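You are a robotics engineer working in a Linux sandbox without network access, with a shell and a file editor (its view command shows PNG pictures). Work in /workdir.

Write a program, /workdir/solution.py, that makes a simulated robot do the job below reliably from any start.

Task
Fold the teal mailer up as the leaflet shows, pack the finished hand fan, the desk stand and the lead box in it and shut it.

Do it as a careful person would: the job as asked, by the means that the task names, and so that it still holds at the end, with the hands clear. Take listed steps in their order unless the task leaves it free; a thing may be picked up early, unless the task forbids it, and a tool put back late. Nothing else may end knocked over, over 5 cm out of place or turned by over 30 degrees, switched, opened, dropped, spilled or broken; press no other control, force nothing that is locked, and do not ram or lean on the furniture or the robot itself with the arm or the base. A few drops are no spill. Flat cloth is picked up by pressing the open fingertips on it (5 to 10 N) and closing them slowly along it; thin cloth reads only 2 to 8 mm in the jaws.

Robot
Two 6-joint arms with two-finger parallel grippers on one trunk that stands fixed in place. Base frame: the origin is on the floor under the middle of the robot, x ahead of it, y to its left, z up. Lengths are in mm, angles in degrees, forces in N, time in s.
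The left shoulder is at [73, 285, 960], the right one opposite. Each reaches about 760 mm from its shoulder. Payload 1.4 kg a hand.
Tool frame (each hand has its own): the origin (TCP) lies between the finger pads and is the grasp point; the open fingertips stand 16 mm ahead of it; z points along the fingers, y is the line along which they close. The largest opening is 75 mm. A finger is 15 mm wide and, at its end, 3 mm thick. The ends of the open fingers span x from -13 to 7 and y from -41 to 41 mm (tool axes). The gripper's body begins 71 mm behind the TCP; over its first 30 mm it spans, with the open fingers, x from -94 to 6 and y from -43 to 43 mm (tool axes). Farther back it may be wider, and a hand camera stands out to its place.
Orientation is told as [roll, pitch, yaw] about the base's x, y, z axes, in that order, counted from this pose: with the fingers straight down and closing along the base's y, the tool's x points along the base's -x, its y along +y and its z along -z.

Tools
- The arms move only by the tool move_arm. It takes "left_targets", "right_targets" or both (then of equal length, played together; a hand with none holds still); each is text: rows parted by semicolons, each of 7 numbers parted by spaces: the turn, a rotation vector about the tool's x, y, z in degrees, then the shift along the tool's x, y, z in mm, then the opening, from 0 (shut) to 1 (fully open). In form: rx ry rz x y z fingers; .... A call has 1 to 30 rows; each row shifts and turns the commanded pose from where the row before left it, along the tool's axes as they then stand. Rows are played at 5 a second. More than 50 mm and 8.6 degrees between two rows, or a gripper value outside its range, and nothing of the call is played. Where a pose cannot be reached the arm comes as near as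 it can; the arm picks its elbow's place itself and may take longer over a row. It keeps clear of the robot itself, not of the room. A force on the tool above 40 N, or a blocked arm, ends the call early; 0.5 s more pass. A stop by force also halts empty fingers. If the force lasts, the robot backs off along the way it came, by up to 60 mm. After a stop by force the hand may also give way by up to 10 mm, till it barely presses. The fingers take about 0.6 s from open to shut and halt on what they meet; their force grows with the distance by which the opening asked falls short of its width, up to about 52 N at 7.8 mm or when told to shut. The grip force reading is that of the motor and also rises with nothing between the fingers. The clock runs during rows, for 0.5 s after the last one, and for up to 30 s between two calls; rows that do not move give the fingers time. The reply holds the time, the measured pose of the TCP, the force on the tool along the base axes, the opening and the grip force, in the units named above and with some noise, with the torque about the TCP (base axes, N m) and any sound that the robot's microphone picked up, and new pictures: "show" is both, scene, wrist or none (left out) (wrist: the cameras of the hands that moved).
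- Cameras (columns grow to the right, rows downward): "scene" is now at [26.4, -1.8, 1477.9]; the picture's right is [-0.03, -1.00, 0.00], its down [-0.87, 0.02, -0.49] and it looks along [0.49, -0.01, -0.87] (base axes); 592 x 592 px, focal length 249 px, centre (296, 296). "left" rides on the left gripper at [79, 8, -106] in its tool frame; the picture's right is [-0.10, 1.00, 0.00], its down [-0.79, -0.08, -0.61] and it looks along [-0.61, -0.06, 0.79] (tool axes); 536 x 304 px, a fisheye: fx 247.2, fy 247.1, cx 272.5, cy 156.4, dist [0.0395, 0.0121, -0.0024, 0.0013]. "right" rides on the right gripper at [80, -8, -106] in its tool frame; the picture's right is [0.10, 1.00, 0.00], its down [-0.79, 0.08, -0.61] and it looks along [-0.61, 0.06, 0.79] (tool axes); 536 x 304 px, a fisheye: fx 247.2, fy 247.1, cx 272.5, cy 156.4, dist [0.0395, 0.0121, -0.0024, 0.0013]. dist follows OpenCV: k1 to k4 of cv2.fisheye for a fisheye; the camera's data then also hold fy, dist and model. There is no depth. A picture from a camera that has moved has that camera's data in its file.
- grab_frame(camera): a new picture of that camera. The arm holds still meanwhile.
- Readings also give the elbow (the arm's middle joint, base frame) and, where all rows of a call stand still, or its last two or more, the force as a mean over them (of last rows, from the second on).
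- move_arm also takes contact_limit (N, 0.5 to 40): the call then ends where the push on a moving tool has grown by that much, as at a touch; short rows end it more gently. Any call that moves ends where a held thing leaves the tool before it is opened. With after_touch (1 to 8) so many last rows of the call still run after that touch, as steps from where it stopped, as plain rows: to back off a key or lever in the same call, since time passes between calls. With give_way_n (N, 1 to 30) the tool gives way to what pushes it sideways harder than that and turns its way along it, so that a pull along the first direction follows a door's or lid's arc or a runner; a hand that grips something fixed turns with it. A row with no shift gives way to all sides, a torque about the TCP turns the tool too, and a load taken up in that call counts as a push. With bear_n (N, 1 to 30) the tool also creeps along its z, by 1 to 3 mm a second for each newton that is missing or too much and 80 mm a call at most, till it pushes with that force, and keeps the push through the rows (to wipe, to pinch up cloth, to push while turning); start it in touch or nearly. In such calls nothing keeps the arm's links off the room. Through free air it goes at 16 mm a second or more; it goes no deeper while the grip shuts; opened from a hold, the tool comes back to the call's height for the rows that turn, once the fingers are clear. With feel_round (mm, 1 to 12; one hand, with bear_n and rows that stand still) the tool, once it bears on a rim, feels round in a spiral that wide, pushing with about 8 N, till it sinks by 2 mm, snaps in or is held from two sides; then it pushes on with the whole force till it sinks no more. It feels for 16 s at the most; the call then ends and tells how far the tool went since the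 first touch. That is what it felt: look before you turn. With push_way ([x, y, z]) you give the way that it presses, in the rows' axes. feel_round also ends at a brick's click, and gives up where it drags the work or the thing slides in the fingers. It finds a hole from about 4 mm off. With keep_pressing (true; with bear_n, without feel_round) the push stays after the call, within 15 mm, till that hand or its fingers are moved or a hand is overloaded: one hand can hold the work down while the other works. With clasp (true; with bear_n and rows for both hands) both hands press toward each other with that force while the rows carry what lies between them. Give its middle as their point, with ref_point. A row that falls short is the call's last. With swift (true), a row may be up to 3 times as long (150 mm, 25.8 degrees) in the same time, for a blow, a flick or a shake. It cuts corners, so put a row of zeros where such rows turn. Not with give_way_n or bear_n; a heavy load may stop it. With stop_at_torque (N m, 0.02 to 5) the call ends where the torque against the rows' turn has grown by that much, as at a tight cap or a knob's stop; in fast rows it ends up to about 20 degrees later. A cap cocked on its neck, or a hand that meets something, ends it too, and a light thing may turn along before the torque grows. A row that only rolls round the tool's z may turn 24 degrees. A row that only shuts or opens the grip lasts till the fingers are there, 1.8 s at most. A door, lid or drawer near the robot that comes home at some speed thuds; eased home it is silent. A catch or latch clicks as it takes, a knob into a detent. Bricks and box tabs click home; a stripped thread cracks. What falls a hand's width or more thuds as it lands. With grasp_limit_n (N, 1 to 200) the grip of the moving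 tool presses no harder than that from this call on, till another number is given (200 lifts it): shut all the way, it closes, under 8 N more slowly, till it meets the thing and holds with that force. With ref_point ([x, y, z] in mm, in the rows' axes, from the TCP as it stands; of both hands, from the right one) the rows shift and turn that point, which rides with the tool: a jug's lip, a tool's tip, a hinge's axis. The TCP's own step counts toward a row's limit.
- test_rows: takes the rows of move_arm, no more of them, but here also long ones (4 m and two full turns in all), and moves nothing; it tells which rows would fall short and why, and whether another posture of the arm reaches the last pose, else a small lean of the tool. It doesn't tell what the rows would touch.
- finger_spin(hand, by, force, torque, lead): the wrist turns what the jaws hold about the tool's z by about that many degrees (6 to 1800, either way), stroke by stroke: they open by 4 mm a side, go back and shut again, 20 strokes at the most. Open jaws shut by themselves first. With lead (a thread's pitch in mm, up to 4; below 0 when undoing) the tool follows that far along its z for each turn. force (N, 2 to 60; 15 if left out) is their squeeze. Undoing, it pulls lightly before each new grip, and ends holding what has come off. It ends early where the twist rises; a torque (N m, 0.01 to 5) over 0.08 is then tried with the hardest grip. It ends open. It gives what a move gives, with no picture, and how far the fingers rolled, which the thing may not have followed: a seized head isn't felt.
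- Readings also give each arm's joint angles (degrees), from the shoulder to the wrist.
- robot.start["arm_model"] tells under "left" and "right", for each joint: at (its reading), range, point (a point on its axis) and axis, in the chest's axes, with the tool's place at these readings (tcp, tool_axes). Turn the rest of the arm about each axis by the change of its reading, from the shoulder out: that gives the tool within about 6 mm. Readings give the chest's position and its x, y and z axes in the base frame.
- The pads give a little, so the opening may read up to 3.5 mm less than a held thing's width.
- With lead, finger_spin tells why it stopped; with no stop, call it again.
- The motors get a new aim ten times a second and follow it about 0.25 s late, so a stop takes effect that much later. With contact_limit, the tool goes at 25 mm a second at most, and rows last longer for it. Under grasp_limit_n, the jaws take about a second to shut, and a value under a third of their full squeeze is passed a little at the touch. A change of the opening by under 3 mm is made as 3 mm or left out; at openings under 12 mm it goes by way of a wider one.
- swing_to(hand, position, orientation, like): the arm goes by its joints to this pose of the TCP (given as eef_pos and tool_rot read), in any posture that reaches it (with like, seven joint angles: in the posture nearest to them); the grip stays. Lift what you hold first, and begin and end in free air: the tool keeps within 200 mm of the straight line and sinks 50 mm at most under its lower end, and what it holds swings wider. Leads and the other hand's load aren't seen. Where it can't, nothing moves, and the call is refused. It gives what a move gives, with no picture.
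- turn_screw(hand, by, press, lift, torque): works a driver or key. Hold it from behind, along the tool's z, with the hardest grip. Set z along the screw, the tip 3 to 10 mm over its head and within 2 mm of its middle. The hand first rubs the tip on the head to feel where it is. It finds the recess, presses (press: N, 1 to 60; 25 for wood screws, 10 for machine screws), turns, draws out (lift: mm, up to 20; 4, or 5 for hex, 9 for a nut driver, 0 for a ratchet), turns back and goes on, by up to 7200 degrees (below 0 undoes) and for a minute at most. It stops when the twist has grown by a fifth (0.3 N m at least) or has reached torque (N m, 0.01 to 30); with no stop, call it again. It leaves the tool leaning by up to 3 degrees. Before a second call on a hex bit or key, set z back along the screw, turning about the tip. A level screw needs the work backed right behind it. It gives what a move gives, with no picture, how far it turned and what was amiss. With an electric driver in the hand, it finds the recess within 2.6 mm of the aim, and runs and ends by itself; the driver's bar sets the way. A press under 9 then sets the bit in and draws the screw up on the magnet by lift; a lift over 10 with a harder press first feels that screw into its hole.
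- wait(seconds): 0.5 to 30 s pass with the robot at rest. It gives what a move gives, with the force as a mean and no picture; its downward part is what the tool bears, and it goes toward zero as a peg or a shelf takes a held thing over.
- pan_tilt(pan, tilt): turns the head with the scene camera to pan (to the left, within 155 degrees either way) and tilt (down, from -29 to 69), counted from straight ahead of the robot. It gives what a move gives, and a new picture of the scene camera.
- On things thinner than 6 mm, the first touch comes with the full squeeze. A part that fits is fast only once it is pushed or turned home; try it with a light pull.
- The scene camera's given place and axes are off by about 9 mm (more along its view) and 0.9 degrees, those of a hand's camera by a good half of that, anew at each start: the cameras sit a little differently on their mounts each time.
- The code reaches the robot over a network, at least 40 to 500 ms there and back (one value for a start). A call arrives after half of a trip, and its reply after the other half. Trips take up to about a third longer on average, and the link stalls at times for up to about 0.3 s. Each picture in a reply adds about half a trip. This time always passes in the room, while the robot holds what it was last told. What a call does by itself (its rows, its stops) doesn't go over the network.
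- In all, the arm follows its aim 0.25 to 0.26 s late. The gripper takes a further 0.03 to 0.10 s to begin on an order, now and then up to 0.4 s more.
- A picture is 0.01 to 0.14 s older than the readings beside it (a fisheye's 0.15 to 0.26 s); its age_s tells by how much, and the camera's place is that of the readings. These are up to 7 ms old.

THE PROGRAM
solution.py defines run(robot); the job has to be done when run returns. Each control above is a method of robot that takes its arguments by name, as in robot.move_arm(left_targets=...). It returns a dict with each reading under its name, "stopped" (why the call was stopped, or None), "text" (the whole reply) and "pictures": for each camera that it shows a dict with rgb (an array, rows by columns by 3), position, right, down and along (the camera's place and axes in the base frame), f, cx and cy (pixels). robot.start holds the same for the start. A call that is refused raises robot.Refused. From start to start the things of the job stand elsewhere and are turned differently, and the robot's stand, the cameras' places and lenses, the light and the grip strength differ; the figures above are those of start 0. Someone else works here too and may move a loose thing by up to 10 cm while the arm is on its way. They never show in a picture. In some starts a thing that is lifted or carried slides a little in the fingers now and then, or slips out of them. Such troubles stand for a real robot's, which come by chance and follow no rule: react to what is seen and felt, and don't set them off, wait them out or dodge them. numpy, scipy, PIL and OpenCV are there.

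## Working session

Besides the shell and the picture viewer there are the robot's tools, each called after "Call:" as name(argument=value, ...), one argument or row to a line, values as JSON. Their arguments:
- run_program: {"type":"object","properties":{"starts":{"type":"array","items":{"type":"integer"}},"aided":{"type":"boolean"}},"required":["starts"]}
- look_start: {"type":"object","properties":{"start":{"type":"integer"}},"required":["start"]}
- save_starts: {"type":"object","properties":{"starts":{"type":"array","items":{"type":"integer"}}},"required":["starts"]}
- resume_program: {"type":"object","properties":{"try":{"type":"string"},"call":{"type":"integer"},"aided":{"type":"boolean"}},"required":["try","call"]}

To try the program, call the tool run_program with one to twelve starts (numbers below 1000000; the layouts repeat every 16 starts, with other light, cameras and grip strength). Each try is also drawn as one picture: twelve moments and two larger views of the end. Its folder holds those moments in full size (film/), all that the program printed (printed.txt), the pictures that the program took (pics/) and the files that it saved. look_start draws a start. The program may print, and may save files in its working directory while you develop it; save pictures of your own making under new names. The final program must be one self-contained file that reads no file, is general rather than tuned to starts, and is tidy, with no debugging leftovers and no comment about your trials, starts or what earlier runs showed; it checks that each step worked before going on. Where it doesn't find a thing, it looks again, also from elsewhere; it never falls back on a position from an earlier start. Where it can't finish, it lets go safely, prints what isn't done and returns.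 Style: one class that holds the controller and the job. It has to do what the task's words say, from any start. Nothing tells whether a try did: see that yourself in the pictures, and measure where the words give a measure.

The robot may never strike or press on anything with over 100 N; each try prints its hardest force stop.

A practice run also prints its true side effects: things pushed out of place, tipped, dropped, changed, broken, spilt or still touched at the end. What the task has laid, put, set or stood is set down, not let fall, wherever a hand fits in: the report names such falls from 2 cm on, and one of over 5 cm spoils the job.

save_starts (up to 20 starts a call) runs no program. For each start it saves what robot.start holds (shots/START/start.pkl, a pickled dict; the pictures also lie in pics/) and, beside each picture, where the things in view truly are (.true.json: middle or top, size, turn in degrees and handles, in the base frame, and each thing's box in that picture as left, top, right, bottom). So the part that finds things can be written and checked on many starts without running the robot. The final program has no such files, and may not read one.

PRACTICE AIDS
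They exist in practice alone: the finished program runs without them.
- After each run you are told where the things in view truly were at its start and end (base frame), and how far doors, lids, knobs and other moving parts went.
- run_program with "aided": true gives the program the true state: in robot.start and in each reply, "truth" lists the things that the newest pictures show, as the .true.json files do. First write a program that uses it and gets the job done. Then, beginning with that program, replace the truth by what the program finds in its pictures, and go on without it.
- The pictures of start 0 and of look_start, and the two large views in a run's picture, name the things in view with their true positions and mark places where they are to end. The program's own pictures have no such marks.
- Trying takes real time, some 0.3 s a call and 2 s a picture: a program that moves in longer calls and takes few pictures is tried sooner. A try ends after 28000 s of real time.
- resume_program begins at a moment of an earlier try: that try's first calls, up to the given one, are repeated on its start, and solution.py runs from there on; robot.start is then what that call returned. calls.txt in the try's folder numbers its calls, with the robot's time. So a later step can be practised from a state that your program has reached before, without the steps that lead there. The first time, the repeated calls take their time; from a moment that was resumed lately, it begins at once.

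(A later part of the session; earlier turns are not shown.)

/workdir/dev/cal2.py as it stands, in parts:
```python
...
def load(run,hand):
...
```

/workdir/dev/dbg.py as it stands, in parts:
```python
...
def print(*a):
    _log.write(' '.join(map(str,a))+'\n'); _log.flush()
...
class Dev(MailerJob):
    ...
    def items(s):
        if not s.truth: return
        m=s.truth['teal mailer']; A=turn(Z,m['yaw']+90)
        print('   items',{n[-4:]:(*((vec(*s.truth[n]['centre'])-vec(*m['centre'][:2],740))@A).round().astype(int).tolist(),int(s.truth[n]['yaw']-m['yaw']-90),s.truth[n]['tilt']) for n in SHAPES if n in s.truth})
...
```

```bash
cd /workdir; sed -n 1,135p dev/g1.py
```

```text
class MailerJob:
    def __init__(self, robot):
        self.robot = robot
        self.reading = robot.start
        self.command = {hand: self.read_pose(hand) for hand in HANDS}
        self.goal = dict(self.command)
        self.opening = {hand: min(1.0, self.reading[hand + '_opening'] / 75) for hand in HANDS}
        self.heading = {hand: np.zeros(6) for hand in HANDS}
        self.push = {hand: np.zeros(3) for hand in HANDS}
        self.trim = {hand: np.zeros(6) for hand in HANDS}
        self.error = {hand: np.zeros(16) for hand in HANDS}
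        self.origin, self.yaw, self.angles = vec(350, 0, TABLE), 0.0, {}
        self.places, self.packed, self.awkward, self.table_colour = {}, [], set(), {}
        self.head = self.other_teal = self.free = self.work = self.far = self.first = None
        self.held = self.grip = self.carried = None

    # ------------------------------------------------------------------ the arms

    def call(self, control, **arguments):
        reply = getattr(self.robot, control)(**arguments)
        if 'left_eef_pos' in reply:
            self.reading = reply
        return reply

    def read_pose(self, hand):
        angles = Rotation.from_euler('xyz', self.reading[hand + '_tool_rot'], degrees=True)
        return vec(*self.reading[hand + '_eef_pos']), angles.as_matrix() @ DOWN

    def read_joints(self, hand):
        q = inverse(hand, *self.read_pose(hand))
        return np.delete(vec(*self.reading[hand + '_joint angles']), 2) if q is None else q

    @staticmethod
    def weight_torque(hand, q):
        """The torque that a kilogram at the hand's middle puts on each joint."""
        _, R, J = forward(hand, q)
        return -9.81 * (J[2] + np.cross(J[3:].T, R @ vec(-0.04, 0, -0.11))[:, 2])

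    def trail(self, hand, q):
        """By how much friction holds each joint back from its command."""
        return (FRICTION[0] + FRICTION[1] * np.abs(self.weight_torque(hand, q))) * self.heading[hand]

    def misreading(self, hand, q, error, lag):
        """By how much the joints truly stand off their readings."""
        return error[:6] + SAG * self.weight_torque(hand, q) - PLAY * lag

    def true_pose(self, hand, q, error, lag):
        """Where the TCP is at these readings; the error holds the joints' offsets and the shoulder's."""
        p, R, _ = forward(hand, q + self.misreading(hand, q, error, lag))
        tilt = turn(Y, error[9])
        return CHEST + tilt @ (p - CHEST) + error[6:9], tilt @ R

    def pose(self, hand):
        q = self.read_joints(hand)
        return self.true_pose(hand, q, self.error[hand], self.trail(hand, q))

    def joints_for(self, hand, p, R):
        """The readings at which the TCP truly has this pose."""
        error, tilt = self.error[hand], turn(Y, -self.error[hand][9])
        q = inverse(hand, *within_reach(hand, CHEST + tilt @ (p - error[6:9] - CHEST), tilt @ R))
        return q - self.misreading(hand, q, error, self.trail(hand, q))

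    def swing(self, hand, p, R):
        """Go to a pose through free air, which also makes the commanded pose known."""
        self.heading[hand] = np.sign(self.joints_for(hand, p, R) - self.read_joints(hand))
        q = self.joints_for(hand, p, R)
        self.command[hand] = forward(hand, q + self.trail(hand, q))[:2]
        angles = Rotation.from_matrix(self.command[hand][1] @ DOWN).as_euler('xyz', degrees=True)
        self.call('swing_to', hand=hand, position=self.command[hand][0].tolist(), orientation=angles.tolist(),
                  like=np.insert(q, 2, 0).tolist())
        self.goal[hand], self.push[hand], self.trim[hand] = (p, R), np.zeros(3), np.zeros(6)

    def move(self, left=None, right=None, step=25.0, show=None, **options):
        """Take one hand or both through waypoints (place, axes, opening, force on the work).

        What a waypoint leaves out stays as it is.  Each joint is led by what friction and the
        force will hold it back.
        """
        ways = {}
        for hand, way in (('left', left), ('right', right)):
            if way is not None:
                ways[hand] = [(*self.goal[hand], self.opening[hand], self.push[hand])]
                for point in way:
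                    point = (*point, None, None, None, None)[:4]
                    ways[hand].append(tuple(old if new is None else new for old, new in zip(ways[hand][-1], point)))
        rows = {hand: [] for hand in ways}
        for i in range(1, max(map(len, ways.values()))):
            legs = {hand: (way[min(i, len(way)) - 1], way[min(i, len(way) - 1)]) for hand, way in ways.items()}
            count = max(max((np.linalg.norm(b[0] - a[0]) + 2.5 * np.linalg.norm(b[3] - a[3])) / step,
                            np.linalg.norm(to_rotvec(a[1].T @ b[1])) / 6.5, 1) for a, b in legs.values())
            for hand, (a, b) in legs.items():
                spin = to_rotvec(a[1].T @ b[1])
                rows[hand] += [(a[0] + t * (b[0] - a[0]), a[1] @ from_rotvec(t * spin), b[2], a[3] + t * (b[3] - a[3]))
                               for t in np.linspace(0, 1, math.ceil(count - 1e-6) + 1)[1:]]
        total, first = len(next(iter(rows.values()))), 0
        for hand in ways:
            if not ways[hand][1][3].any():
                self.goal[hand] = self.pose(hand)
        while first < total:
            aims = {hand: [self.aim(hand, *row) for row in rows[hand][first:first + 24]] for hand in ways}
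            reply, played = self.play(aims, **options, **({'show': show} if show and first + 24 >= total else {}))
            if reply['stopped'] and (self.carried or 'left the tool' not in reply['stopped']):
                break
            first += played
        return reply

    def aim(self, hand, p, R, opening, push):
        """The pose to command so that the hand comes to (p, R) and pushes with this force."""
        change = self.joints_for(hand, p, R) - self.joints_for(hand, *self.goal[hand])
        self.heading[hand] = np.clip(self.heading[hand] + change / 0.15, -1, 1)
        q = self.joints_for(hand, p, R)
        arm = forward(hand, q)[2].T @ np.vstack([np.eye(3), np.cross(R[:, 2] * 0.016, np.eye(3)).T])
        self.goal[hand], self.opening[hand], self.push[hand] = (p, R), opening, push
        q = q + self.trail(hand, q) + arm @ push / STIFFNESS + self.trim[hand]
        return (*forward(hand, np.clip(q, JOINT_RANGE[:, 0] + 1, JOINT_RANGE[:, 1] - 1))[:2], opening)

    def play(self, aims, **options):
        """Send commanded poses as rows, halving those that are too long; also tells how many were played."""
        texts, numbers = {hand: [] for hand in aims}, []
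        for i in range(len(next(iter(aims.values())))):
            parts = max(max(np.linalg.norm(aims[hand][i][0] - self.command[hand][0]) / 48,
                            np.linalg.norm(to_rotvec(self.command[hand][1].T @ aims[hand][i][1])) / 8.4, 1)
                        for hand in aims)
            parts = math.ceil(parts)
            numbers += [i] * parts
            for hand in aims:
                (p0, R0), (p1, R1, opening) = self.command[hand], aims[hand][i]
                spin = to_rotvec(R0.T @ R1) / parts
                for k in range(parts):
                    shift = (R0 @ from_rotvec(spin * k)).T @ (p1 - p0) / parts
                    texts[hand].append(' '.join(f'{v:.3f}' for v in (*spin, *shift, opening)))
                self.command[hand] = (p1, R1)
        for first in range(0, len(numbers), 30):
            reply = self.call('move_arm', **{h + '_targets': '; '.join(texts[h][first:first + 30]) for h in aims},
                              **options)
```

```bash
cd /workdir; cat dev/g3.py dev/g7.py
```

```text
    def note_grip(self, hand, hinged=True):
        """Note how the hand lies on the front wall, or on a fixed wall, while the floor is on the table."""
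        p, R = self.pose(hand)
        R = self.axes().T @ R
        normal = R[:, 1] * np.sign(R[0, 1])
        T = turn(Y, math.degrees(math.atan2(normal[0], normal[2]))) if hinged else np.eye(3)
        self.grip = hand, T.T @ (self.to_box(p) - FRONT_CREASE), T.T @ R, hinged

    def follow_grip(self):
        """Tell the mailer's place from the hand that holds it."""
        hand, p, R, _ = self.grip
        place, axes = self.pose(hand)
        across = axes @ R.T @ Y
        self.yaw = math.degrees(math.atan2(-across[0], across[1]))
        self.origin = (place - axes @ R.T @ p - self.axes() @ FRONT_CREASE) * (1, 1, 0) + TABLE * Z
        self.debug('  grip says', self.origin, round(self.yaw, 1))

    def steady(self, wall=88, down=8, heel=0):
        """The waypoint of the hand that holds the mailer; heel lifts the left side."""
        _, p, R, hinged = self.grip
        T, H, edge = turn(Y, wall * hinged), turn(X, heel), vec(0, -113 * np.sign(heel), 0)
        return self.at(edge + H @ (FRONT_CREASE + T @ p - edge), H @ T @ R, 0, -down * Z, (0, 0, 0))

    def steer(self, *points, **options):
        return self.move(**{self.grip[0]: points}, **options)

    def shift_box(self, x, y):
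        """Slide the mailer to a place by its front wall, square to the robot."""
        self.steer(self.steady(down=2), step=10)
        self.origin, self.yaw = vec(x, y, TABLE), 0.0
        self.steer(self.steady(down=2), self.steady(), step=14)
        self.locate()
        self.note_grip(self.grip[0], self.grip[3])
        self.steer(self.steady())

    def raise_front_wall(self, hand):
        """Tip the mailer back by its lid, take the front wall, set the floor down and bend the wall past upright."""
        other, way = OTHER[hand], self.on_front_wall
        self.let_go()
        self.origin, self.yaw = self.work + (-40, 10 * SIDE[hand], 0), 0.0
        self.go(other, *[self.on_wing(a, np.interp(a, (38, 80), (25, 0)), 21) for a in (78, 64, 50, 38)], step=14)
        self.note_step('tipped', other)
        away = [self.way(other, *self.on_wing(38, 25, 21, 0.3, back=back)) for back in (0, 0, 50)]
        self.angles.update({'floor': 45, 'back': 85, other + '_wing': 22})
        self.locate(floor=12, back=12)
        tilt = self.angles['floor']
        bend = 56 - tilt
        self.go(hand, way(bend, 0.9, back=80, tilt=tilt, flat=0.8 * bend), step=40)
        self.go(hand, way(bend, 0.9, tilt=tilt, flat=0.8 * bend), step=12)
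        self.note_step('round', hand, cam=1)
        if not self.pinch(way(bend, tilt=tilt, flat=0.4 * bend), hand):
            raise Failed('the front wall was missed')
        self.note_step('front pinch', hand)
        self.move(**{other: away + [self.way(other, (110, 290, 170), (35, 10, 20))]}, step=25)
        self.note_step('released', hand)
        self.go(hand, *[way(90 - (90 - bend) * t / tilt, tilt=t, push=(0, 0, 9 * t / tilt - 9)) for t in np.linspace(tilt, 0, 5)[1:]], step=12)
        self.angles.update({'floor': 0, 'front': 88, other + '_wing': 12})
        self.locate(back=6, **{other + '_wing': 10})
        self.note_grip(hand)
        self.note_step('down', hand)
        self.steer(*[self.steady(a, 9) for a in (90, 100, 108)], step=10)
        self.call('wait', seconds=5)
        self.note_step('fw 120', hand)
        self.steer(self.steady(100, 6), self.steady(90, 4), step=14)
        self.note_step('fw 90', hand)

    def fold_ears(self, hand, far=158):
        """Push the two ears on this hand's side far in, so that they spring back to square."""
        for end, leans, height, ahead in ((1, [(46, 30, -15), (43, 34, -32), (42, 36, -40)], 32, 1.5),
                                          (-1, [(14, 14, 0), (12, 20, 0), (8, 6, 0)], 45, 15)):
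            def way(a, radius=44, up=0.0, force=0.0):
                along, inward = vec(-end * sind(a), cosd(a), 0), vec(-end * cosd(a), -sind(a), 0)
                lean = [np.interp(a, (0, 90, 150), part) for part in zip(*leans)]
                return vec(64 * end, 109.8, height + up) + radius * along - 7 * inward, lean, 0, force * inward

            self.go(hand, ((60 * end, 235, 115), leans[0], 0), ((103 * end, 205, height + 18), leans[0]), step=35)
            aim = far - 22
            self.go(hand, way(-35, 54), *[way(a, force=1 + a / 100) for a in np.linspace(0, aim, 10)], step=14)
            for _ in range(3):
                x, y, _ = (self.where(hand) * (-end, SIDE[hand], 1)) + (64, -109.8, 0)
                short = far - math.degrees(math.atan2(x, y) % (2 * math.pi) + math.asin(ahead / math.hypot(x, y)))
                self.note_step(f'ear {end} {far - short:.0f}', hand)
                if short < 2:
                    break
                aim += min(short, 20)
                self.go(hand, way(aim, force=2.5), step=6)
            self.call('wait', seconds=3)
            self.note_step(f'ear {end}', hand, cam=1)
            self.go(hand, way(120), way(90, up=15), ((0, 185, 95), (25, 24, 0)), step=20)
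            self.note_step('ear left', hand)
        self.angles.update({hand + '_back_ear': 90, hand + '_front_ear': 90})

    def dress_back_wall(self, hand):
        """Set the back wall upright again where folding the ears has pushed it back."""
        way = self.on_wing
        self.steer(self.steady(70))
        self.follow_grip()
        self.go(hand, ((60, 260, 170), (45, 10, 20), 0.7), way(72, 6, 21, 0.7, back=55), step=35)
        self.go(hand, way(72, 6, 21, 0.7), step=14)
        self.pinch(way(72, 6, 21), hand)
        self.note_step('wing', hand)
        self.go(hand, *[way(a, -4, 21, push=2 * vec(-sind(a), 0, cosd(a))) for a in np.linspace(80, 100, 4)], step=12)
        self.call('wait', seconds=4)
        self.go(hand, *[way(a, -4, 21, 0.8) for a in (100, 100, 92, 84)], step=12)
        self.go(hand, way(84, -4, 21, 0.8, back=65), ((50, 230, 160), (55, 15, 10), 0.8), ((0, 280, 120), (52, 10, 0), 0), step=25)
        self.angles.update({'back': 86, hand + '_wing': 3})
        self.note_step('dressed', hand)

    def roll_side_wall(self, hand):
        """Raise a side panel, roll its inner wall over the ears and squeeze it home."""
        def way(outer, top, lean, opening=0.0, reach=43.0, force=0.0, off=3.0):
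            angles = outer + top * vec(0, 0.5, 1)
            along = np.array([vec(0, cosd(a), sind(a)) for a in angles])
            normal = np.cross(X, along[2])
            point = vec(-22, 113.3, 1.5) + vec(65, 6.7, reach) @ along - off * normal
            return point, (lean, 18, 0), opening, force * normal, (0, -37.5 * opening, 16)

        lean = (52, 10, 0)
        self.go(hand, ((-35, 280, 110), lean, 0), step=35)
        self.steer(self.steady(70, 1, 8 * SIDE[hand]), step=14)
        self.go(hand, ((-35, 275, 14), lean), ((-35, 228, 12), lean), step=14)
        self.note_step('under', hand, cam=1)
        self.move(**{hand: [self.way(hand, (-35, 222, 22), lean)], self.grip[0]: [self.steady(70, down=7)]}, step=10)
        self.note_step('lowered', hand, cam=1)
        self.go(hand, way(25, 6, 52, off=10), way(45, 18, 50, off=6), way(65, 28, 42, force=1), step=12)
        self.note_step('65', hand)
        self.go(hand, way(82, 38, 32, force=1), step=12)
        self.steer(self.steady(90, down=9), step=12)
        self.follow_grip()
        self.go(hand, way(90, 55, 18, 0.5, force=1.5), step=12)
        self.note_step('90', hand)
        self.go(hand, way(90, 75, 2, 0.9, force=2), way(90, 95, -12, 1, force=3), step=10)
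        self.note_step('over', hand, cam=1)
        self.go(hand, way(90, 110, -12, 1, force=4), way(90, 122, -10, 0.95, force=4), step=8)
        self.note_step('astride', hand, cam=1)
        final = (-22, 110, 24), (0, 18, 0), 0, (0, 0, -3)
        self.go(hand, *[((-22, y, z), (lean, 18, 0), opening, (0, 0, -3))
                        for y, z, lean, opening in ((103, 32, -9, 0.8), (104, 29, -7, 0.62), (106, 26, -4, 0.42), (108, 24, -2, 0.22))], step=8)
        self.note_step('closing', hand, cam=1)
        self.go(hand, final, final, final, step=8)
        self.note_step('squeezed', hand)
        press = (-22, 110, self.where(hand)[2]), (0, 18, 0), 0, (0, 1.5, -26)
        self.go(hand, press, step=8)
        for limit in (13, 9.5, 7, 5):
            heard = self.go(hand, press, press, grasp_limit_n=limit)['text']
            self.note_step(f'pressed {limit} {heard.count("click")}', hand)
            if 'click' in heard or self.where(hand)[2] < 12:
                break
        self.move(**{hand: [(*self.pose(hand), 0, np.zeros(3))]}, grasp_limit_n=200, step=12)
        self.angles.update({f'{hand}_{part}': 90 for part in ('outer', 'top', 'inner')})
        self.note_step('relaxed', hand)

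    def hand_over(self, hand):
        """Hold the mailer by the finished side wall, and let go of the front wall."""
        other = OTHER[hand]
        self.follow_grip()
        self.note_grip(hand, hinged=False)
        self.steer(self.steady())
        self.go(other, self.on_front_wall(90, 0.3), self.on_front_wall(90, 0.3), self.on_front_wall(90, 0.3, back=50), step=20)
        self.note_step('handed over', hand)

    def press_side_walls(self):
        """Let go of both side walls and press on their tops, so that the tabs sit deep in their slots."""
        lean = (0, 18, 0)
        self.follow_grip()
        self.both(*[((-22, 110, 26), lean, 0.4)] * 2, ((-22, 110, 95), lean, 0.4), ((-12, 110, 92), lean, 0), step=20)
        self.both(((-10, 110, 76), lean), step=8)
        self.both(((-10, 110, 69), lean, 0, (0, 0, -6)), ((-10, 110, 69), lean, 0, (0, 0, -20)), step=4)
        self.note_step('pressed', 'right')
        self.both(((-10, 110, 69), lean), ((-20, 130, 120), lean, 1), step=15)
        self.both(((-20, 280, 130), (0, 10, 70)), step=35)
        self.angles.update(front=90, back=90)
        self.locate()

    # ------------------------------------------------------------------ the job

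    def prepare(self):
        self.calibrate()
        self.survey()
        self.mark('surveyed')
        self.clear_room()
        self.rise(*HANDS)
        self.park(*HANDS)
        self.locate()
        self.mark('cleared')
        self.place_box(self.flat_place())

    def fold_walls(self):
        self.raise_back_wall(self.first)
        self.mark('back wall')
        self.raise_front_wall(OTHER[self.first])
        self.shift_box(*self.work[:2] - (10, 0))

    def fold_sides(self):
        first, second = self.first, OTHER[self.first]
        self.fold_ears(first)
        self.dress_back_wall(first)
        self.roll_side_wall(first)
        self.mark('first side')
        self.hand_over(first)
        self.fold_ears(second)
        self.roll_side_wall(second)
        self.press_side_walls()

    def pack_things(self):
        self.pack(STAND, 42)
        self.pack(LEAD_BOX, -42)
        self.pack(FAN)

    def shut(self):
        self.locate()
        self.hold_side_wall('right')
        self.shift_box(min(440, self.far - 215), -25)
        self.fold_flap('left')
        self.leave_side_wall('right')
        self.locate(flap=10)
        self.mark('flap')
        self.fold_wings()
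        self.mark('wings')
        self.tuck_wings()
        self.mark('wings in')
        self.tuck_flap()
        self.press_lid()
        self.park(*HANDS)
```

```bash
cd /workdir; cat dev/g5.py dev/g6.py
```

```text
    # ------------------------------------------------------------------ shutting

    @staticmethod
    def on_lid(lid, point):
        """A point of the lid's frame (from its crease outward, left, inward) in the box frame."""
        return vec(64.5, 0, 66.5) + turn(Y, -90 - lid) @ point

    def hold_side_wall(self, hand):
        """Pinch a finished side wall from above."""
        lean = (0, 25, 0)
        self.go(hand, ((-55, 200, 130), lean, 0.4), ((-48, 112, 95), lean, 0.4), step=35)
        self.go(hand, ((-40, 112, 72), lean, 0.4), ((-30, 111, 40), lean, 0.4), step=14)
        self.pinch(((-30, 110, 40), lean, 0), hand, widest=13)
        self.note_grip(hand, hinged=False)
        self.note_step('side wall', hand)

    def leave_side_wall(self, hand):
        lean = (0, 25, 0)
        self.relax(hand)
        self.go(hand, *[((-30, 111, 40), lean, 0.35)] * 2, ((-50, 112, 100), lean, 0.35), ((-50, 200, 130), lean), step=18)

    def fold_flap(self, hand):
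        """Pinch the tuck flap from its side and fold it in, while the lid leans back."""
        def way(lid, flap, opening=0.0, force=0.0, back=0.0):
            R = turn(Z, -8) @ turn(X, -90) @ DOWN
            point = vec(124.7, 0, 0) + turn(Y, -flap) @ (vec(24, 58, 0) - back * R[:, 2])
            return self.on_lid(lid, point), turn(Y, -90 - lid - flap) @ R, opening, force * vec(cosd(lid), 0, sind(lid))

        self.go(hand, ((45, 260, 215), (60, 10, 10), 0.6), way(1, 0, 0.6, back=70), step=35)
        self.go(hand, way(1, 0, 0.6), step=14)
        self.pinch(way(1, 0), hand)
        self.note_step('flap', hand)
        for part in (((-3, 20), (-6, 40), (-10, 60)), ((-14, 80), (-18, 100), (-22, 118))):
            self.go(hand, *[way(lid, flap, force=2 + flap / 35) for lid, flap in part], step=14)
            self.note_step(f'flap {part[-1]}', hand)
        self.call('wait', seconds=4)
        self.note_step('held', hand)
        self.go(hand, way(-8, 90, force=2), way(0, 68), way(0, 64, 0.45), way(0, 64, 0.45), way(0, 64, 0.45, back=75), step=16)
        self.angles.update(flap=67)
        self.note_step('released', hand)

    def at_wing(self, wing, turned, opening=0.0, force=0.0, back=0.0, off=0.0):
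        """The waypoint of a hand whose outer finger lies on a wing of the upright lid."""
        R, T = turn(X, turned) @ turn(Z, -15) @ turn(X, -90) @ DOWN, turn(Y, -91)
        point = vec(80, 101.7, 0) + turn(X, wing) @ vec(0, 24, -1.5 - off) - back * R[:, 2]
        return self.on_lid(1, point), T @ R, opening, force * T @ turn(X, wing) @ Z - Z * (opening < 0.5), (0, 37.5 * opening + 1, 16)

    def fold_wings(self):
        """Fold both wings in a pinch, and push them on past square with the outer fingers."""
        def open_round(back):
            return {hand: [self.way(hand, *way(*[self.angles[hand + '_wing']] * 2, 0.6, back=back, off=21))] for hand in HANDS}

        way = self.at_wing
        self.angles.update(left_wing=3, right_wing=3)
        for _ in range(3):
            self.both(((0, 270, 170), (45, 10, 20), 0.6), step=35)
            self.locate(left_wing=12, right_wing=12, lid=6)
            start = min(self.angles['left_wing'], self.angles['right_wing'])
            if start > 46:
                return
            self.move(**open_round(60), step=35)
            self.move(**open_round(0), step=14)
            self.pinch(way(start, start), *HANDS)
            self.two('wings')
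            self.both(*[way(a, a, force=a / 50) for a in np.linspace(start, 74, 6)[1:]], step=14)
            self.both(*[way(74 + 26 * t, 74, 0.1 + 0.2 * t, 3 + 3.5 * t) for t in np.linspace(0, 1, 5)], step=10)
            self.call('wait', seconds=3)
            self.two('held')
            self.both(way(70, 62, 0.5, off=8), way(58, 50, 0.6, off=21, back=55), step=14)
            self.angles.update(left_wing=55, right_wing=55)
        raise Failed('the wings do not stay folded')

    def astride(self, lid, wing, width=55, force=0.0, press=0.0, out=0.0, lean=15):
        """The waypoint of a hand that has one finger on a wing and the other on the back of the lid."""
        R = turn(X, -lean) @ turn(Z, -45) @ np.column_stack([X, Z, -Y])
        point = vec(88, 101.7 + out, 0) + turn(X, wing) @ vec(0, 33, -1.5)
        T = turn(Y, -90 - lid)
        return self.on_lid(lid, point), T @ R, width / 75, T @ vec(0, -force, press), (5, width / 2 + 1, 16)

    def tuck_wings(self):
        """Hold both wings in and draw the lid down till they are caught inside the side walls."""
        way = self.astride
        self.both(way(2, 65, out=45), step=30)
        self.both(way(2, 65, force=1), way(2, 80, force=3), way(2, 98, force=5, lean=18), step=8)
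        self.two('in')
        self.both(way(8, 98, 42, 5, 1, lean=20), way(20, 98, 40, 5, 2, lean=22), step=8)
        self.two('20')
        self.both(way(32, 98, 40, 5, 2, lean=25), way(42, 98, 40, 5, 2.5, lean=25), step=8)
        self.two('42')
        self.both(way(56, 110, 40, 2, 2, lean=25), way(66, 110, 40, 2, 2.5, lean=25), step=8)
        self.call('wait', seconds=3)
        self.two('66')
        self.both(way(50, 100, 52, lean=25), way(42, 70, 55, out=35, lean=25), step=12)
        self.both(((-10, 230, 190), (20, 10, 80), 0.8), step=30)
        self.angles.update(left_wing=86, right_wing=86, lid=30)
        self.origin = self.to_base((-20, 0, 0))
        self.locate(left_wing=8, right_wing=8, lid=10, flap=10)

    def on_flap(self, lid, along, width, force=0.0, press=0.0):
        """The waypoint of a hand that has one finger on the tuck flap and the other on the back of the lid."""
        push = turn(Y, -90 - lid) @ (-force * unit((along, 0, 18)) + press * Z)
        return self.way('left', self.on_lid(lid, vec(along, 0, 36)), leaning(5, lid - 45, 90), width / 75, push,
                        (0, -width / 2 - 1, 16))

    def tuck_flap(self):
        """Bend the flap in till it passes the front wall, while the other hand backs the box, and press the lid home."""
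        def backstop(force):
            return self.way('right', (73, 15, 40), lean, 0, (-force, 0, 0))

        way, lean, force = self.on_flap, (48, -4, 25), 5
        behind = [self.way('right', point, lean, 0) for point in ((90, 170, 110), (100, 25, 48))]
        self.move(left=[way(20, 150, 54)], right=behind, step=30)
        self.move(left=[way(30, 150, 54), way(42, 150, 54, press=1)], right=[backstop(0), backstop(0.5)], step=9)
        self.note_step('A', 'left')
        self.move(left=[way(43, 130, 54, 2, 1), way(45, 107, 52, force, 1.5)], right=[backstop(1.5), backstop(2.5)], step=8)
        for lid in (47, 50, 52, 54):
            x, _, z = self.where('left', (0, -27, 16)) - self.on_lid(0, (0, 0, 0))
            excess = math.hypot(x, z) - 113
            self.note_step(f'rho {excess:.0f} force {force:.1f}', 'left')
            if abs(excess) < 2 and lid > 50:
                break
            force = np.clip(force + 0.3 * excess, 2, 13)
            self.move(left=[way(lid, 107, 52, force, 1.5)], step=8)
        self.move(left=[way(62, 107, 52, force, 2)], step=8)
        self.note_step('62', 'left')
        self.move(left=[way(70, 107, 52, force, 2)], step=8)
        self.note_step('70', 'left', cam=1)
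        self.move(left=[way(73, 120, 58, 1, 2), way(73, 130, 62, 0, 1)], right=[backstop(0)], step=8)
        self.move(left=[way(66, 137, 62), way(50, 140, 62)], step=12)
        self.move(left=[self.way('left', (-35, 200, 170), (15, 0, 30), 0)], right=behind[::-1], step=25)
        self.angles.update(lid=66, flap=100)
        self.locate(lid=15, flap=15)
        self.note_step('off', 'left')

    def press_lid(self):
        lean = (15, 0, 30)
        self.go('left', ((-30, 10, 140), lean, 0), step=25)
        self.go('left', ((-25, 0, 110), lean), ((-30, 0, 68), lean, 0, (0, 0, -3)), step=8)
        self.note_step('pressed 3', 'left')
        self.go('left', ((-30, 0, 68), lean, 0, (0, 0, -9)), step=8)
        self.call('wait', seconds=5)
        self.note_step('pressed 9', 'left')
        self.go('left', ((-30, 0, 100), lean), ((-40, 200, 150), lean), step=20)
        self.angles.update(lid=90, flap=90)

    # ------------------------------------------------------------------ finding

    def classify(self, picture):
        """Tell bare table, teal card and lilac apart by their colours against the table's.

        For the last two, each pixel gets its share of that colour, and whether that share tells anything.
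        """
        rgb = cv2.GaussianBlur(picture['rgb'].astype(np.float32), (0, 0), 0.7)
        r, g, b = np.moveaxis(rgb / self.table_colour[picture['name']], -1, 0)
        red, blue = (r - g) / (r + g + 0.1), (b - g) / (b + g + 0.1)
        table = ((np.abs(red) < 0.04) | (rgb[..., 0] > 245) & (red < 0)) & (np.abs(blue) < 0.045) & (g > 0.3)
        card = (red < -0.22) & (blue < 0.145)
        lilac = (red + blue > 0.15) & (red > -0.06) & (red < 0.09) & (g > 0.2)
        picture['table'] = table
        picture['card'] = np.clip(-red / 0.3 - 0.1, 0, 1), table | card | grown(table, 2) & grown(card, 2)
        rest = table | card
        share = np.clip(np.where(grown(card, 2), 1 + red / 0.3, blue / 0.15 - 0.15), 0, 1)
        picture['lilac'] = np.where(rest, 0, np.where(lilac, 1, share)), rest | lilac | grown(rest, 2) & grown(lilac, 2)

    @staticmethod
    def ground_map(picture, mask, height=0.0):
        return np.nan_to_num(sample(mask.astype(np.float32), project(picture, *picture['view'], GROUND + height * Z))) > 0.5

    @staticmethod
    def covered(picture, solids):
        return paint([project(picture, *picture['view'], solid) for solid in solids], picture['table'].shape) > 0

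    def mailer(self):
        return placed(folded(self.angles), self.origin, self.axes())

    def thing(self, name):
        return placed(SHAPES[name], *self.places[name])

    def locate(self, picture=None, **doubts):
        """Fit the mailer's place, and the angles of the creases that are named with their doubts, to a scene picture."""
        picture = picture or self.shot('scene')
        names = list({**{name: 0 for name, angle in self.angles.items() if angle}, **doubts})

        def solids(x):
            return placed(folded(dict(zip(names, x[3:]))), vec(*x[:2], TABLE), turn(Z, x[2]))

        guess = np.r_[self.origin[:2], self.yaw, [self.angles.get(name, 0) for name in names]]
        spread = np.r_[25, 25, 8, [doubts.get(name, 2.5) for name in names]]
        x, shown, belied = fit_shape(picture, 'card', solids, guess, spread, self.other_teal)
        self.origin, self.yaw = vec(*x[:2], TABLE), x[2]
        self.angles.update({name: angle for name, angle in zip(names, x[3:]) if name in doubts})
        self.located(shown, belied, doubts)
        return shown, belied

    def survey(self):
        """Map the free part of the table, choose where to fold, and find the three things."""
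        picture = self.shot('scene')
        blank = grown(self.covered(picture, self.mailer()), 3)
        self.other_teal = grown((picture['card'][0] > 0.3) & ~blank, 2) & ~blank
        bare = self.ground_map(picture, picture['table'] | blank | grown(picture['lilac'][0] > 0.5, 3))
        _, parts = cv2.connectedComponents(grown(grown(grown(bare, 2), -6), 4).astype(np.uint8))
        row, column = ((self.origin - GROUND[0, 0])[:2] / CELL).astype(int)
        self.free = parts == parts[row, column]
        xs, ys = GROUND[:, 0, 0], GROUND[0, :, 1]
        taken = self.free[np.abs(xs - self.origin[0] - 80) < 100].mean(0) < 0.8
        y = ys[taken & (ys < self.origin[1])].max(initial=-700) + 400
        self.first, y = ('left', -45) if y < -30 else ('right', np.clip(y, 45, 100))
        taken = self.free[:, np.abs(ys - y) < 110].mean(1) < 0.8
        self.far = xs[taken & (xs > self.origin[0])].min(initial=1000)
        self.work = vec(385, y, TABLE)
        self.debug('survey', self.work, self.far)
        for name in SHAPES:
            if not self.spot(name, picture, self.free):
                self.search(name)
        if self.brightness(picture, STAND) > self.brightness(picture, LEAD_BOX):
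            self.places[STAND], self.places[LEAD_BOX] = self.places[LEAD_BOX], self.places[STAND]
            for name in (STAND, LEAD_BOX):
                self.refit(name, picture)

    def brightness(self, picture, name):
        return picture['bright'][self.covered(picture, self.thing(name))].mean()

    def others(self, name):
        return [solid for other in self.places if other != name for solid in self.thing(other)]

    def refit(self, name, picture, *guesses):
        """Fit a thing's place to a picture; tells whether it is there."""
        def pose(x):
            return vec(*x[:2], TABLE), turn(Z, x[2])

        ignore = grown(self.covered(picture, self.others(name)), 2 if picture['name'] == 'scene' else 8)
        fits = [fit_shape(picture, 'lilac', lambda x: placed(SHAPES[name], *pose(x)), np.r_[place[:2], to_rotvec(axes)[2]],
                          vec(12, 12, 15), ignore) for place, axes in guesses or [self.places[name]]]
        x, shown, belied = min(fits, key=lambda fit: fit[2] / (fit[1] + 0.1))
        self.spotted(name, picture, x, shown, belied)
        if shown < 0.3 or belied > 0.45 * shown:
            return False
        self.places[name] = pose(x)
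        return True

    def spot(self, name, picture, region):
        """Look for a thing anywhere in a region of the table."""
        lilac = (picture['lilac'][0] > 0.5) & ~grown(self.covered(picture, self.others(name)), 3)
        score, place, yaw = best_match(self.ground_map(picture, lilac, 18) & region, SHAPES[name], range(-180, 180, 10))
        return score > 0.3 and self.refit(name, picture, (place, turn(Z, yaw)), (place, turn(Z, yaw + 180)))

    def search(self, name):
        """Look for a thing with the arms out of the view, and then with the hands' cameras."""
        self.rise(*HANDS)
        self.park(*HANDS)
        region = grown(self.free, 12)
        if self.spot(name, self.shot('scene'), region):
            return
        for hand in (TAKER[name], OTHER[TAKER[name]]):
            for x, y in ((330, 400), (330, 200)):
                self.move(**{hand: [(vec(x, y * SIDE[hand], 1010), DOWN), ()]}, step=45)
                if self.spot(name, self.shot(hand), region):
                    return
            self.park(hand)
        raise Failed(f'the {name} was not found')

    def rise(self, *hands):
        """Take hands straight up, out of what stands on the table."""
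        self.move(**{hand: [(np.maximum(p, (-999, -999, TABLE + 170)), R, None, np.zeros(3))]
                     for hand in hands for p, R in [self.goal[hand]]}, step=35)
```

```bash
cd /workdir; cat dev/g4.py dev/dbg.py; cat dev/mk.py; cat dev/lg.sh
```

```text
    # ------------------------------------------------------------------ the things

    def travel(self, hand, *points, **options):
        """Go through waypoints in straight lines, turning the hand the way that its joints allow."""
        way, (p0, R0) = [], self.goal[hand]
        for p, R, *rest in points:
            q0, q1 = self.joints_for(hand, p0, R0), self.joints_for(hand, p, R)
            if abs(q1[5] - q0[5]) > 70:
                way += [(p0 + t * (p - p0), forward(hand, q0 + t * (q1 - q0))[1], *rest) for t in (1 / 3, 2 / 3)]
            way.append((p, R, *rest))
            p0, R0 = p, R
        return self.move(**{hand: way}, **{'step': 35, **options})

    @staticmethod
    def grasp(name, flip, pitch, roll):
        """The TCP's pose in a thing's own frame; the fan's x points to the end of its handle."""
        R = turn(X, roll) @ turn(Z, 180 * flip) @ turn(Y, pitch) @ DOWN
        along = max(2, -8 + 38 * math.tan(math.radians(38 + pitch if flip else -pitch))) if name == FAN else 0
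        return vec(along, 0, 7 + 22 * abs(sind(roll))) - 16 * R[:, 2], R

    def reaches(self, name, way, place, axes):
        """Whether the arm gets to a thing that lies so, with this way (flip, pitch, roll) of holding it."""
        p, R = self.grasp(name, *way)
        p, R = place + axes @ p, axes @ R
        x, _, z = (p + HAND_CORNERS @ R.T).T
        if (name, way) in self.awkward or z.min() < TABLE + 24 or (x < np.interp(z, *BODY)).any():
            return False
        return min(slack(TAKER[name], p + up * Z, R) for up in (0, 60)) > 6

    def packing_grasp(self, name, place, axes):
        """The way to hold a thing that lies so for laying it in the box; None where the arm cannot."""
        pitch = 0 if name == FAN else -20
        return next((way for way in ((0, pitch, 0), (1, pitch, 0)) if self.reaches(name, way, place, axes)), None)

    def take(self, name, way):
        """Pick a thing up; where that fails, its place is known anew."""
        def above(back, up=0):
            (place, axes), (p, R) = self.places[name], self.grasp(name, *way)
            return place + axes @ (p - back * R[:, 2] + up * Z), axes @ R

        def stayed(limit):
            place, axes = self.places[name]
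            return (self.refit(name, self.shot(hand)) and np.linalg.norm(self.places[name][0] - place) < limit
                    and np.linalg.norm(to_rotvec(self.places[name][1] @ axes.T)) < limit)

        hand, opening, hover = TAKER[name], (WIDTH[name] + 28) / 75, above(60, 20)
        reply = self.travel(hand, (*hover, 1.0, np.zeros(3)), hover)
        if not reply['stopped'] and stayed(25):
            p, R = above(0)
            reply = self.move(**{hand: [(*above(45, 5), opening), (p, R)]}, step=10, contact_limit=12)
            if not reply['stopped'] and stayed(11):
                self.settle(hand)
                self.move(**{hand: [(p, R, 0)] * 5}, grasp_limit_n=SQUEEZE[name])
                self.note_step('shut', hand)
                self.carried = name, *way
                if self.holds(name) and self.bear(name, (p + LIFT * Z, R), step=12):
                    return True
                self.carried = None
                self.move(**{hand: [(p, R, opening)] * 3})
            self.move(**{hand: [hover]}, step=20)
        if 'out of reach' in reply['text']:
            self.awkward.add((name, way))
        self.search(name)
        return False

    def holds(self, name):
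        return -6 < self.reading[TAKER[name] + '_opening'] - WIDTH[name] < 8

    def bear(self, name, *points, **options):
        """Carry a thing through waypoints; tells whether it is still in the hand."""
        reply = self.travel(TAKER[name], *points, **options)
        return self.holds(name) and 'left the tool' not in (reply['stopped'] or '')

    def in_the_way(self, name):
        """The map of where a thing would hinder the mailer or the hands that slide and fold it."""
        if 'left_inner' in self.angles:
            return grown(footprint(self.mailer()), 16)
        swept = placed(folded({}), self.work, np.eye(3))
        for t in np.linspace(0, 1, 7):
            swept += placed(folded({}), self.origin + t * (self.flat_place() - self.origin), turn(Z, self.yaw * (1 - t)))
        hands = [block(-400, 85, -430, 430), block(0, 300, -245, 245)] if name == FAN else [block(-400, 80, -372, 372), block(0, 300, -200, 200)]
        return footprint(placed(hands, self.work, np.eye(3))) | grown(footprint(swept), 4)

    def flat_place(self):
        """Where the blank has room while its lid still lies on the table."""
        return np.minimum(self.work, (self.far - 326, 999, TABLE))

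    def parking(self, name):
        """A way to hold a thing, and a pose out of the way to which that takes it and from which it can be packed."""
        taken = grown(self.in_the_way(name), 3) | ~grown(self.free, -4) | grown(footprint(self.others(name)), 8)
        folded_up = 'left_inner' in self.angles
        best, spots = np.linalg.norm(GROUND - (450, 320 * SIDE[TAKER[name]], TABLE), axis=-1), []
        for yaw in range(-180, 180, 15):
            room = cv2.filter2D(taken.astype(np.float32), -1, stencil(SHAPES[name], yaw)) < 0.5
            far = np.where(room, best, np.inf)
            spot = GROUND.reshape(-1, 3)[far.argmin()], turn(Z, yaw)
            way = self.packing_grasp(name, *spot)
            if room.any() and (way or not folded_up):
                spots.append((far.min() + 25 * abs(sind(yaw)) + (40 * way[0] * (name == FAN) if way else 1000), yaw, spot))
        spots = [spot for _, _, spot in sorted(spots)]
        ways = sorted(itertools.product((0, 1), range(-50, 51, 5), range(-25, 26, 5)),
                      key=lambda way: 12 * way[0] * (name == FAN) + abs(way[1] + 5) + 1.5 * abs(way[2]))
        return next(((way, spot) for way in ways if self.reaches(name, way, *self.places[name])
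                     for spot in spots if self.reaches(name, way, *spot)), None)

    def set_aside(self, name):
        """Move a thing out of the way, turned so that it is easy to take from there; tells whether there was room."""
        plan = self.parking(name)
        if plan is None:
            return False
        hand, (way, (place, axes)) = TAKER[name], plan
        self.debug('aside', name, way, self.places[name][0], place, round(to_rotvec(axes)[2]))
        if not self.take(name, way):
            return True
        p, R = self.grasp(name, *way)
        p, R = place + axes @ p, axes @ R
        arrived = self.bear(name, (p + LIFT * Z, R), step=28)
        arrived = arrived and self.bear(name, (p + 12 * Z, R), step=12) and self.bear(name, (p - Z, R, 0, -1.5 * Z), step=5)
        self.carried, self.places[name] = None, (place, axes)
        if arrived:
            self.move(**{hand: [(p, R, (WIDTH[name] + 28) / 75, np.zeros(3))] * 3 + [(p - 60 * R[:, 2] + 20 * Z, R, 1), ()]}, step=20)
        if not (arrived and self.refit(name, self.shot(hand))):
            self.search(name)
        self.note_step('aside', hand)
        return True

    def clear_room(self):
        """Set aside the things that lie where the mailer is to be folded."""
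        for _ in range(12):
            names = [name for name in SHAPES if (footprint(self.thing(name)) & self.in_the_way(name)).sum() > 3]
            if not names:
                return
            if not any(self.set_aside(name) for name in names):
                break
        raise Failed('there is no room to fold the mailer')

    def carrying(self, point, axes, opening=0.0, push=(0, 0, 0)):
        """The waypoint that has the carried thing at this pose of the box frame."""
        p, R = self.grasp(*self.carried)
        return self.at(point + axes @ p, axes @ R, opening, push, (0, 0, 0))

    def lay_small(self, name, y):
        """Lay a small thing along the back wall; the hand leans to keep clear of the lid."""
        hand, way = TAKER[name], self.carrying
        level = turn(Z, 90 + 180 * self.carried[1])
        tilted = turn(Y, -28) @ level
        if not self.bear(name, way(vec(-10, -270, 45), level), way(vec(-15, -190, 90), turn(Y, -15) @ level),
                         way(vec(-10, y, 90), tilted), way(vec(14, y, 60), tilted)):
            return False
        self.settle(hand)
        self.note_step('over', hand, cam=1)
        self.items()
        self.bear(name, way(vec(39, y, 26), tilted), step=12)
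        self.bear(name, way(vec(41, y, 12), tilted, push=-1.5 * Z), step=5)
        self.note_step('down', hand, cam=1)
        opening = (WIDTH[name] + 9) / 75
        away = [way(vec(x, y, z), tilted, opening) for x, z in ((41, 13), (41, 13), (41, 13), (30, 40), (-5, 100))]
        self.carried = None
        self.move(**{hand: away}, step=16)
        self.places[name] = self.to_base((41, y, 0)), self.axes() @ level
        return True

    def lay_fan(self):
        """Lay the fan along the front wall."""
        hand, way = TAKER[FAN], self.carrying
        level = turn(Z, -90 + 180 * self.carried[1])
        if not self.bear(FAN, way(vec(-12, 310, 45), level), way(vec(-12, 240, 92), level), way(vec(-10, 0, 90), level)):
            return False
        self.settle(hand)
        self.note_step('over', hand, cam=1)
        self.items()
        self.bear(FAN, way(vec(-10, 0, 48), level), way(vec(-17, 0, 40), level), way(vec(-17, 0, 16), level), step=10)
        self.bear(FAN, way(vec(-17, 0, 3), level, push=-2 * Z), step=5)
        self.note_step('down', hand, cam=1)
        away = [way(vec(x, 0, z), level, 0.6) for x, z in ((-17, 4), (-17, 4), (-17, 4), (-15, 40), (-15, 100))]
        self.carried = None
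        self.move(**{hand: away}, step=16)
        self.places[FAN] = self.to_base((-17, 0, 0)), self.axes() @ level
        return True

    def pack(self, name, y=0):
        """Take a thing and lay it in the box."""
        for _ in range(8):
            way = self.packing_grasp(name, *self.places[name])
            if way is None:
                if not self.set_aside(name):
                    break
            elif self.take(name, way):
                self.locate()
                if self.lay_fan() if name == FAN else self.lay_small(name, y):
                    self.note_step('away', TAKER[name], cam=1)
                    self.go(TAKER[name], ((-20, 280, 130), (0, 10, 70)), step=35)
                    self.items()
                    self.packed.append(name)
                    return
                self.carried = None
                self.search(name)
        raise Failed(f'the {name} could not be packed')
import pickle, time, base64
np.set_printoptions(precision=1, suppress=True, linewidth=200)
_log=open('log.txt','w')
def print(*a):
    _log.write(' '.join(map(str,a))+'\n'); _log.flush()
KEEP=None
class Dev(MailerJob):
    ncall=0; tough=1
    def __init__(s,robot,state=None):
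        s.truth={}; s.rec=[]; s.snaps={}
        super().__init__(robot); s.note(robot.start)
        if state:
            s.__dict__.update(pickle.loads(base64.b64decode(state)))
    def note(s,r):
        for t in r.get('truth') or []: s.truth[t['name'].replace('teal mailer ','').replace('finished ','')]=dict(t,t=r.get('t'),n=s.ncall+1)
    def snap(s):
        s.snaps[s.ncall]=pickle.dumps({k:v for k,v in s.__dict__.items() if k not in('robot','reading','rec','snaps')})
    def call(s,control,**a):
        r=super().call(control,**a); s.note(r); s.ncall+=1
        extra=[l for l in r['text'].split('\n') if not l.startswith(('t:','left_','right_','chest','head','left joints','right joints','stops so far'))]
        if r.get('stopped') or (extra and control!='grab_frame'): print('  #',s.ncall,re.sub(r'the commanded pose is now the measured one|.the readings are from after the stop.|approached as far as the arm can: |the force on the tool passed its limit','',' '.join(extra) or r.get('stopped'))[:150])
        s.rec.append(dict(n=s.ncall,control=control,args=a,cmd=dict(s.command),goal=dict(s.goal),push=dict(s.push),heading=dict(s.heading),r={k:v for k,v in r.items() if k!='pictures'},pics={k:{a:b for a,b in v.items() if a!='rgb'} for k,v in r.get('pictures',{}).items()},box=(s.origin,s.yaw)))
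        if (r.get('stopped') and 'force' in r['stopped'] or 'out of reach' in r['text']) and not getattr(s,'tough',0): raise RuntimeError('stop')
        return r
    def mark(s,tag):
        s.snap(); print('== MARK',tag,'call',s.ncall,'t',s.reading['t'])
        want={'back wall':{'back wall':72},'fold_walls':{'back wall':70,'front wall':70},'first side':{f'{s.first} inner wall':75,f'{s.first} outer wall':80},
              'fold_sides':{'right inner wall':75,'left inner wall':75,'right outer wall':80,'left outer wall':80},'flap':{'tuck flap':45},'wings':{'left lid wing':40,'right lid wing':40},
              'wings in':{'left lid wing':75,'right lid wing':75,'lid':18}}.get(tag,{})
        for k,v in want.items():
            if s.truth and s.truth[k]['n']>s.ncall-4 and s.truth[k]['now']<v and getattr(s,'strict',1): raise RuntimeError(f'{tag}: {k} {s.truth[k]["now"]}')
    def save(s):
        pickle.dump(dict(rec=s.rec,snaps=s.snaps),open('rec.pkl','wb'))
    def ang(s,tag=''):
        t=s.reading['t']; m=s.truth.get('teal mailer')
        if not m: return
        short=lambda n:''.join(w[0] for w in n.split())
        print(f'[{s.ncall}]',tag,'| box',*(int(v) for v in m['centre']),int(m['yaw']+90),m['tilt'],' '.join(f"{short(n)}={v['now']:.0f}" for n,v in sorted(s.truth.items()) if 'now' in v and v['t']==t and abs(v['now'])>=1))
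    def rep(s,h,spot=(0,0,16)):
        p,R=s.pose(h); g,G=s.goal[h]
        return f"{h[0]} {s.where(h,spot)} e={s.axes().T@(p+R@vec(*spot)-g-G@vec(*spot))} r={np.linalg.norm(to_rotvec(R@G.T)):.1f} F={s.axes().T@vec(*s.reading[h+'_wrist_force'])} o={s.reading[h+'_opening']}"
    def note_step(s,tag,hand,spot=(0,0,16),cam=None):
        s.call('grab_frame',camera='scene'); n=s.ncall
        if cam or getattr(s,'wrist',0): s.call('grab_frame',camera=hand)
        s.snap()
        if not s.truth: return print(f"[{s.ncall}] {tag}:",s.rep(hand))
        m=s.truth['teal mailer']; short=lambda n:''.join(w[0] for w in n.split()).replace('llw','lwing').replace('rlw','rwing')
        t=s.reading['t']
        print(f"[{s.ncall} {t:.0f}s] {tag}:",s.rep(hand,vec(*spot)*vec(1,SIDE[hand],1)),'| box',*(int(v) for v in m['centre']),int(m['yaw']+90),m['tilt'],' '.join(f"{short(k)}={v['now']:.0f}" for k,v in sorted(s.truth.items()) if 'now' in v and v.get('n',0)>=n and abs(v['now'])>=2),s.tabs())
    def tabs(s):
        out=''
        for h in HANDS:
            try: a=np.cumsum([s.truth[f'{h} {n}']['now'] for n in ('outer wall','wall top','inner wall')])
            except KeyError: continue
            if a[2]>240: out+=f" tab{h[0]}={113.3+vec(65,6.7,67)@np.cos(np.radians(a)):.1f},{1.5+vec(65,6.7,67)@np.sin(np.radians(a)):.1f}"
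        return out
    def debug(s,*a): print(*a)
    def truebox(s):
        m=s.truth['teal mailer']; s.origin=vec(*m['centre'][:2],TABLE)+getattr(s,'dO',0); s.yaw=m['yaw']+90+getattr(s,'dY',0)
    def located(s,shown,belied,doubts):
        m=s.truth.get('teal mailer')
        if not m: return print('  locate',s.origin[:2],round(s.yaw,1),round(shown,2),round(belied,2),{k:round(s.angles[k]) for k in doubts})
        yaw=m['yaw']+90; o=vec(*m['centre'][:2],TABLE)+turn(Z,yaw)@vec(-64*(1-cosd(m['tilt'])),0,0)
        def tr(k): return m['tilt'] if k=='floor' else s.truth.get({'front':'front wall','back':'back wall','flap':'tuck flap'}.get(k,k.replace('_wing',' lid wing').replace('_',' ')),{}).get('now',0)
        print(f'  locate[{s.ncall}] d=',(s.origin-o-getattr(s,'dO',0))[:2],round(s.yaw-yaw-getattr(s,'dY',0),1),'q',round(shown,2),round(belied,2),' '.join(f"{k}={tr(k):.0f}{s.angles[k]-tr(k):+.0f}" for k in doubts))
    def spotted(s,name,pic,x,shown,belied):
        t=s.truth.get(name)
        if not t: return print('  spot',name,pic['name'],x,round(shown,2),round(belied,2))
        per=360 if name==FAN else 180
        print(f'  spot[{s.ncall}]',name,pic['name'],x,'d=',x[:2]-t['centre'][:2]-getattr(s,'dO',vec(0,0))[:2],round((x[2]-t['yaw']+per/2)%per-per/2,1),'q',round(shown,2),round(belied,2))
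    def survey(s):
        if s.truth: s.tie()
        super().survey()
    def items(s):
        if not s.truth: return
        m=s.truth['teal mailer']; A=turn(Z,m['yaw']+90)
        print('   items',{n[-4:]:(*((vec(*s.truth[n]['centre'])-vec(*m['centre'][:2],740))@A).round().astype(int).tolist(),int(s.truth[n]['yaw']-m['yaw']-90),s.truth[n]['tilt']) for n in SHAPES if n in s.truth})
    def two(s,tag,cam=None):
        s.note_step(tag,'left',(0,37.5*s.opening['left']+1,16),cam); print('       ',s.rep('right',(0,-37.5*s.opening['right']-1,16)))
    def tie(s):
        m=s.truth['teal mailer']; s.dO=s.origin-vec(*m['centre'][:2],TABLE); s.dY=s.yaw-m['yaw']-90; print('tie',s.dO,s.dY)
def run(robot):
    s=Dev(robot,globals().get('STATE'))
    try: exp(s)
    except Exception:
        import traceback,sys; e=sys.exc_info(); print('EXC',repr(e[1]),[f'{f.name}:{f.lineno}' for f in traceback.extract_tb(e[2])])
    s.mark('end'); s.save()
#!/usr/bin/env python3
# mk.py exp.py [run_dir call]  -> builds a development solution.py
import sys,pickle,base64,glob
src=''.join(open(f).read() for f in sorted(glob.glob('/workdir/dev/g[0-8].py')))+open('/workdir/dev/dbg.py').read()+'\n'+open('/workdir/dev/'+sys.argv[1]).read()
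if len(sys.argv)>2:
    run=sorted(glob.glob(f'/workdir/runs/{sys.argv[2]}*'))[0]
    sn=pickle.load(open(run+'/rec.pkl','rb'))['snaps']; n=int(sys.argv[3]) if len(sys.argv)>3 else max(sn)
    src+='\nSTATE=%r\n'%base64.b64encode(sn[n]).decode(); print(run.split('/')[-1],'call',n)
open('/workdir/solution.py','w').write(src); compile(src,'s','exec')
#!/bin/bash
# lg.sh RUNPREFIX [tail n] [grep pattern]
for d in $(ls -d /workdir/runs/$1 2>/dev/null || ls -d /workdir/runs/$1*); do echo "#### $(basename $d)"; 
cat $d/log.txt | grep -E "${3:-.}" | tail -${2:-1000} | sed -E 's/ +/ /g; s/\[ /[/g; s/(-?[0-9]+)\.[0-9]? /\1 /g; s/(-?[0-9]+)\.[0-9]? ?\]/\1]/g; s/ r=[0-9.]+//; s/ 74[0-9] / /' | { if [ -n "$S" ]; then sed -E 's/ (fw|l[fb]e|liw|low|lwt|r[fb]e|riw|row|rwt|tab.)=[-0-9.,]*//g'; else cat; fi; } | cut -c1-${W:-190}; done
```

```bash
cd /workdir; cat dev/all.py; python3 - <<'E'
import pickle,glob
for d in sorted(glob.glob('runs/079*')):
    rec=pickle.load(open(d+'/rec.pkl','rb'))['rec']
    for r in rec:
        t=r['r']['text']
        if 'short' in t:
            ex=[l for l in t.split('\n') if 'short' in l]
            rows=[len(v.split(';')) for k,v in r['args'].items() if 'targets' in k]
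            print(d[-8:],r['n'],rows,r['r'].get('stopped'),'|',' '.join(ex)[:420])
E
```

```text
def exp(s):
    for stage in (s.prepare,s.fold_walls,s.fold_sides,s.pack_things,s.shut):
        stage(); s.mark(stage.__name__)
    s.call('wait',seconds=5); s.note_step('end','left'); s.items()
9_start1 190 [7] None | left hand out of reach, approached as far as the arm can: row 7 (row 7: the arm would meet the robot's body; short by 11.0 mm and 0.0 degrees)
9_start1 325 [9] None | left hand out of reach, approached as far as the arm can: row 5 (row 5: the arm would meet the robot's body; short by 4.0 mm and 1.0 degrees)
9_start1 326 [5] None | left hand out of reach, approached as far as the arm can: row 1 (row 1: the arm would meet the robot's body; short by 5.0 mm and 2.0 degrees)
_start10 164 [10] None | right hand out of reach, approached as far as the arm can: row 9 (row 9: the arm would meet the robot's body; short by 4.0 mm and 1.0 degrees)
_start12 152 [10] None | left hand out of reach, approached as far as the arm can: row 8 (row 8: the arm would meet the robot's body; short by 5.0 mm and 2.0 degrees)
_start12 156 [14] None | left hand out of reach, approached as far as the arm can: row 2 (row 2: the arm would meet the robot's body; short by 7.0 mm and 2.0 degrees)
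9_start2 198 [11] stopped in row 9 (left hand): the arm was blocked; the commanded pose is now the measured one | left hand out of reach, approached as far as the arm can: row 8 (row 8: the arm would meet the robot's body; short by 7.0 mm and 2.0 degrees)
9_start3 177 [10] None | right hand out of reach, approached as far as the arm can: row 8 (row 8: the arm would meet the robot's body; short by 26.0 mm and 6.0 degrees)
```

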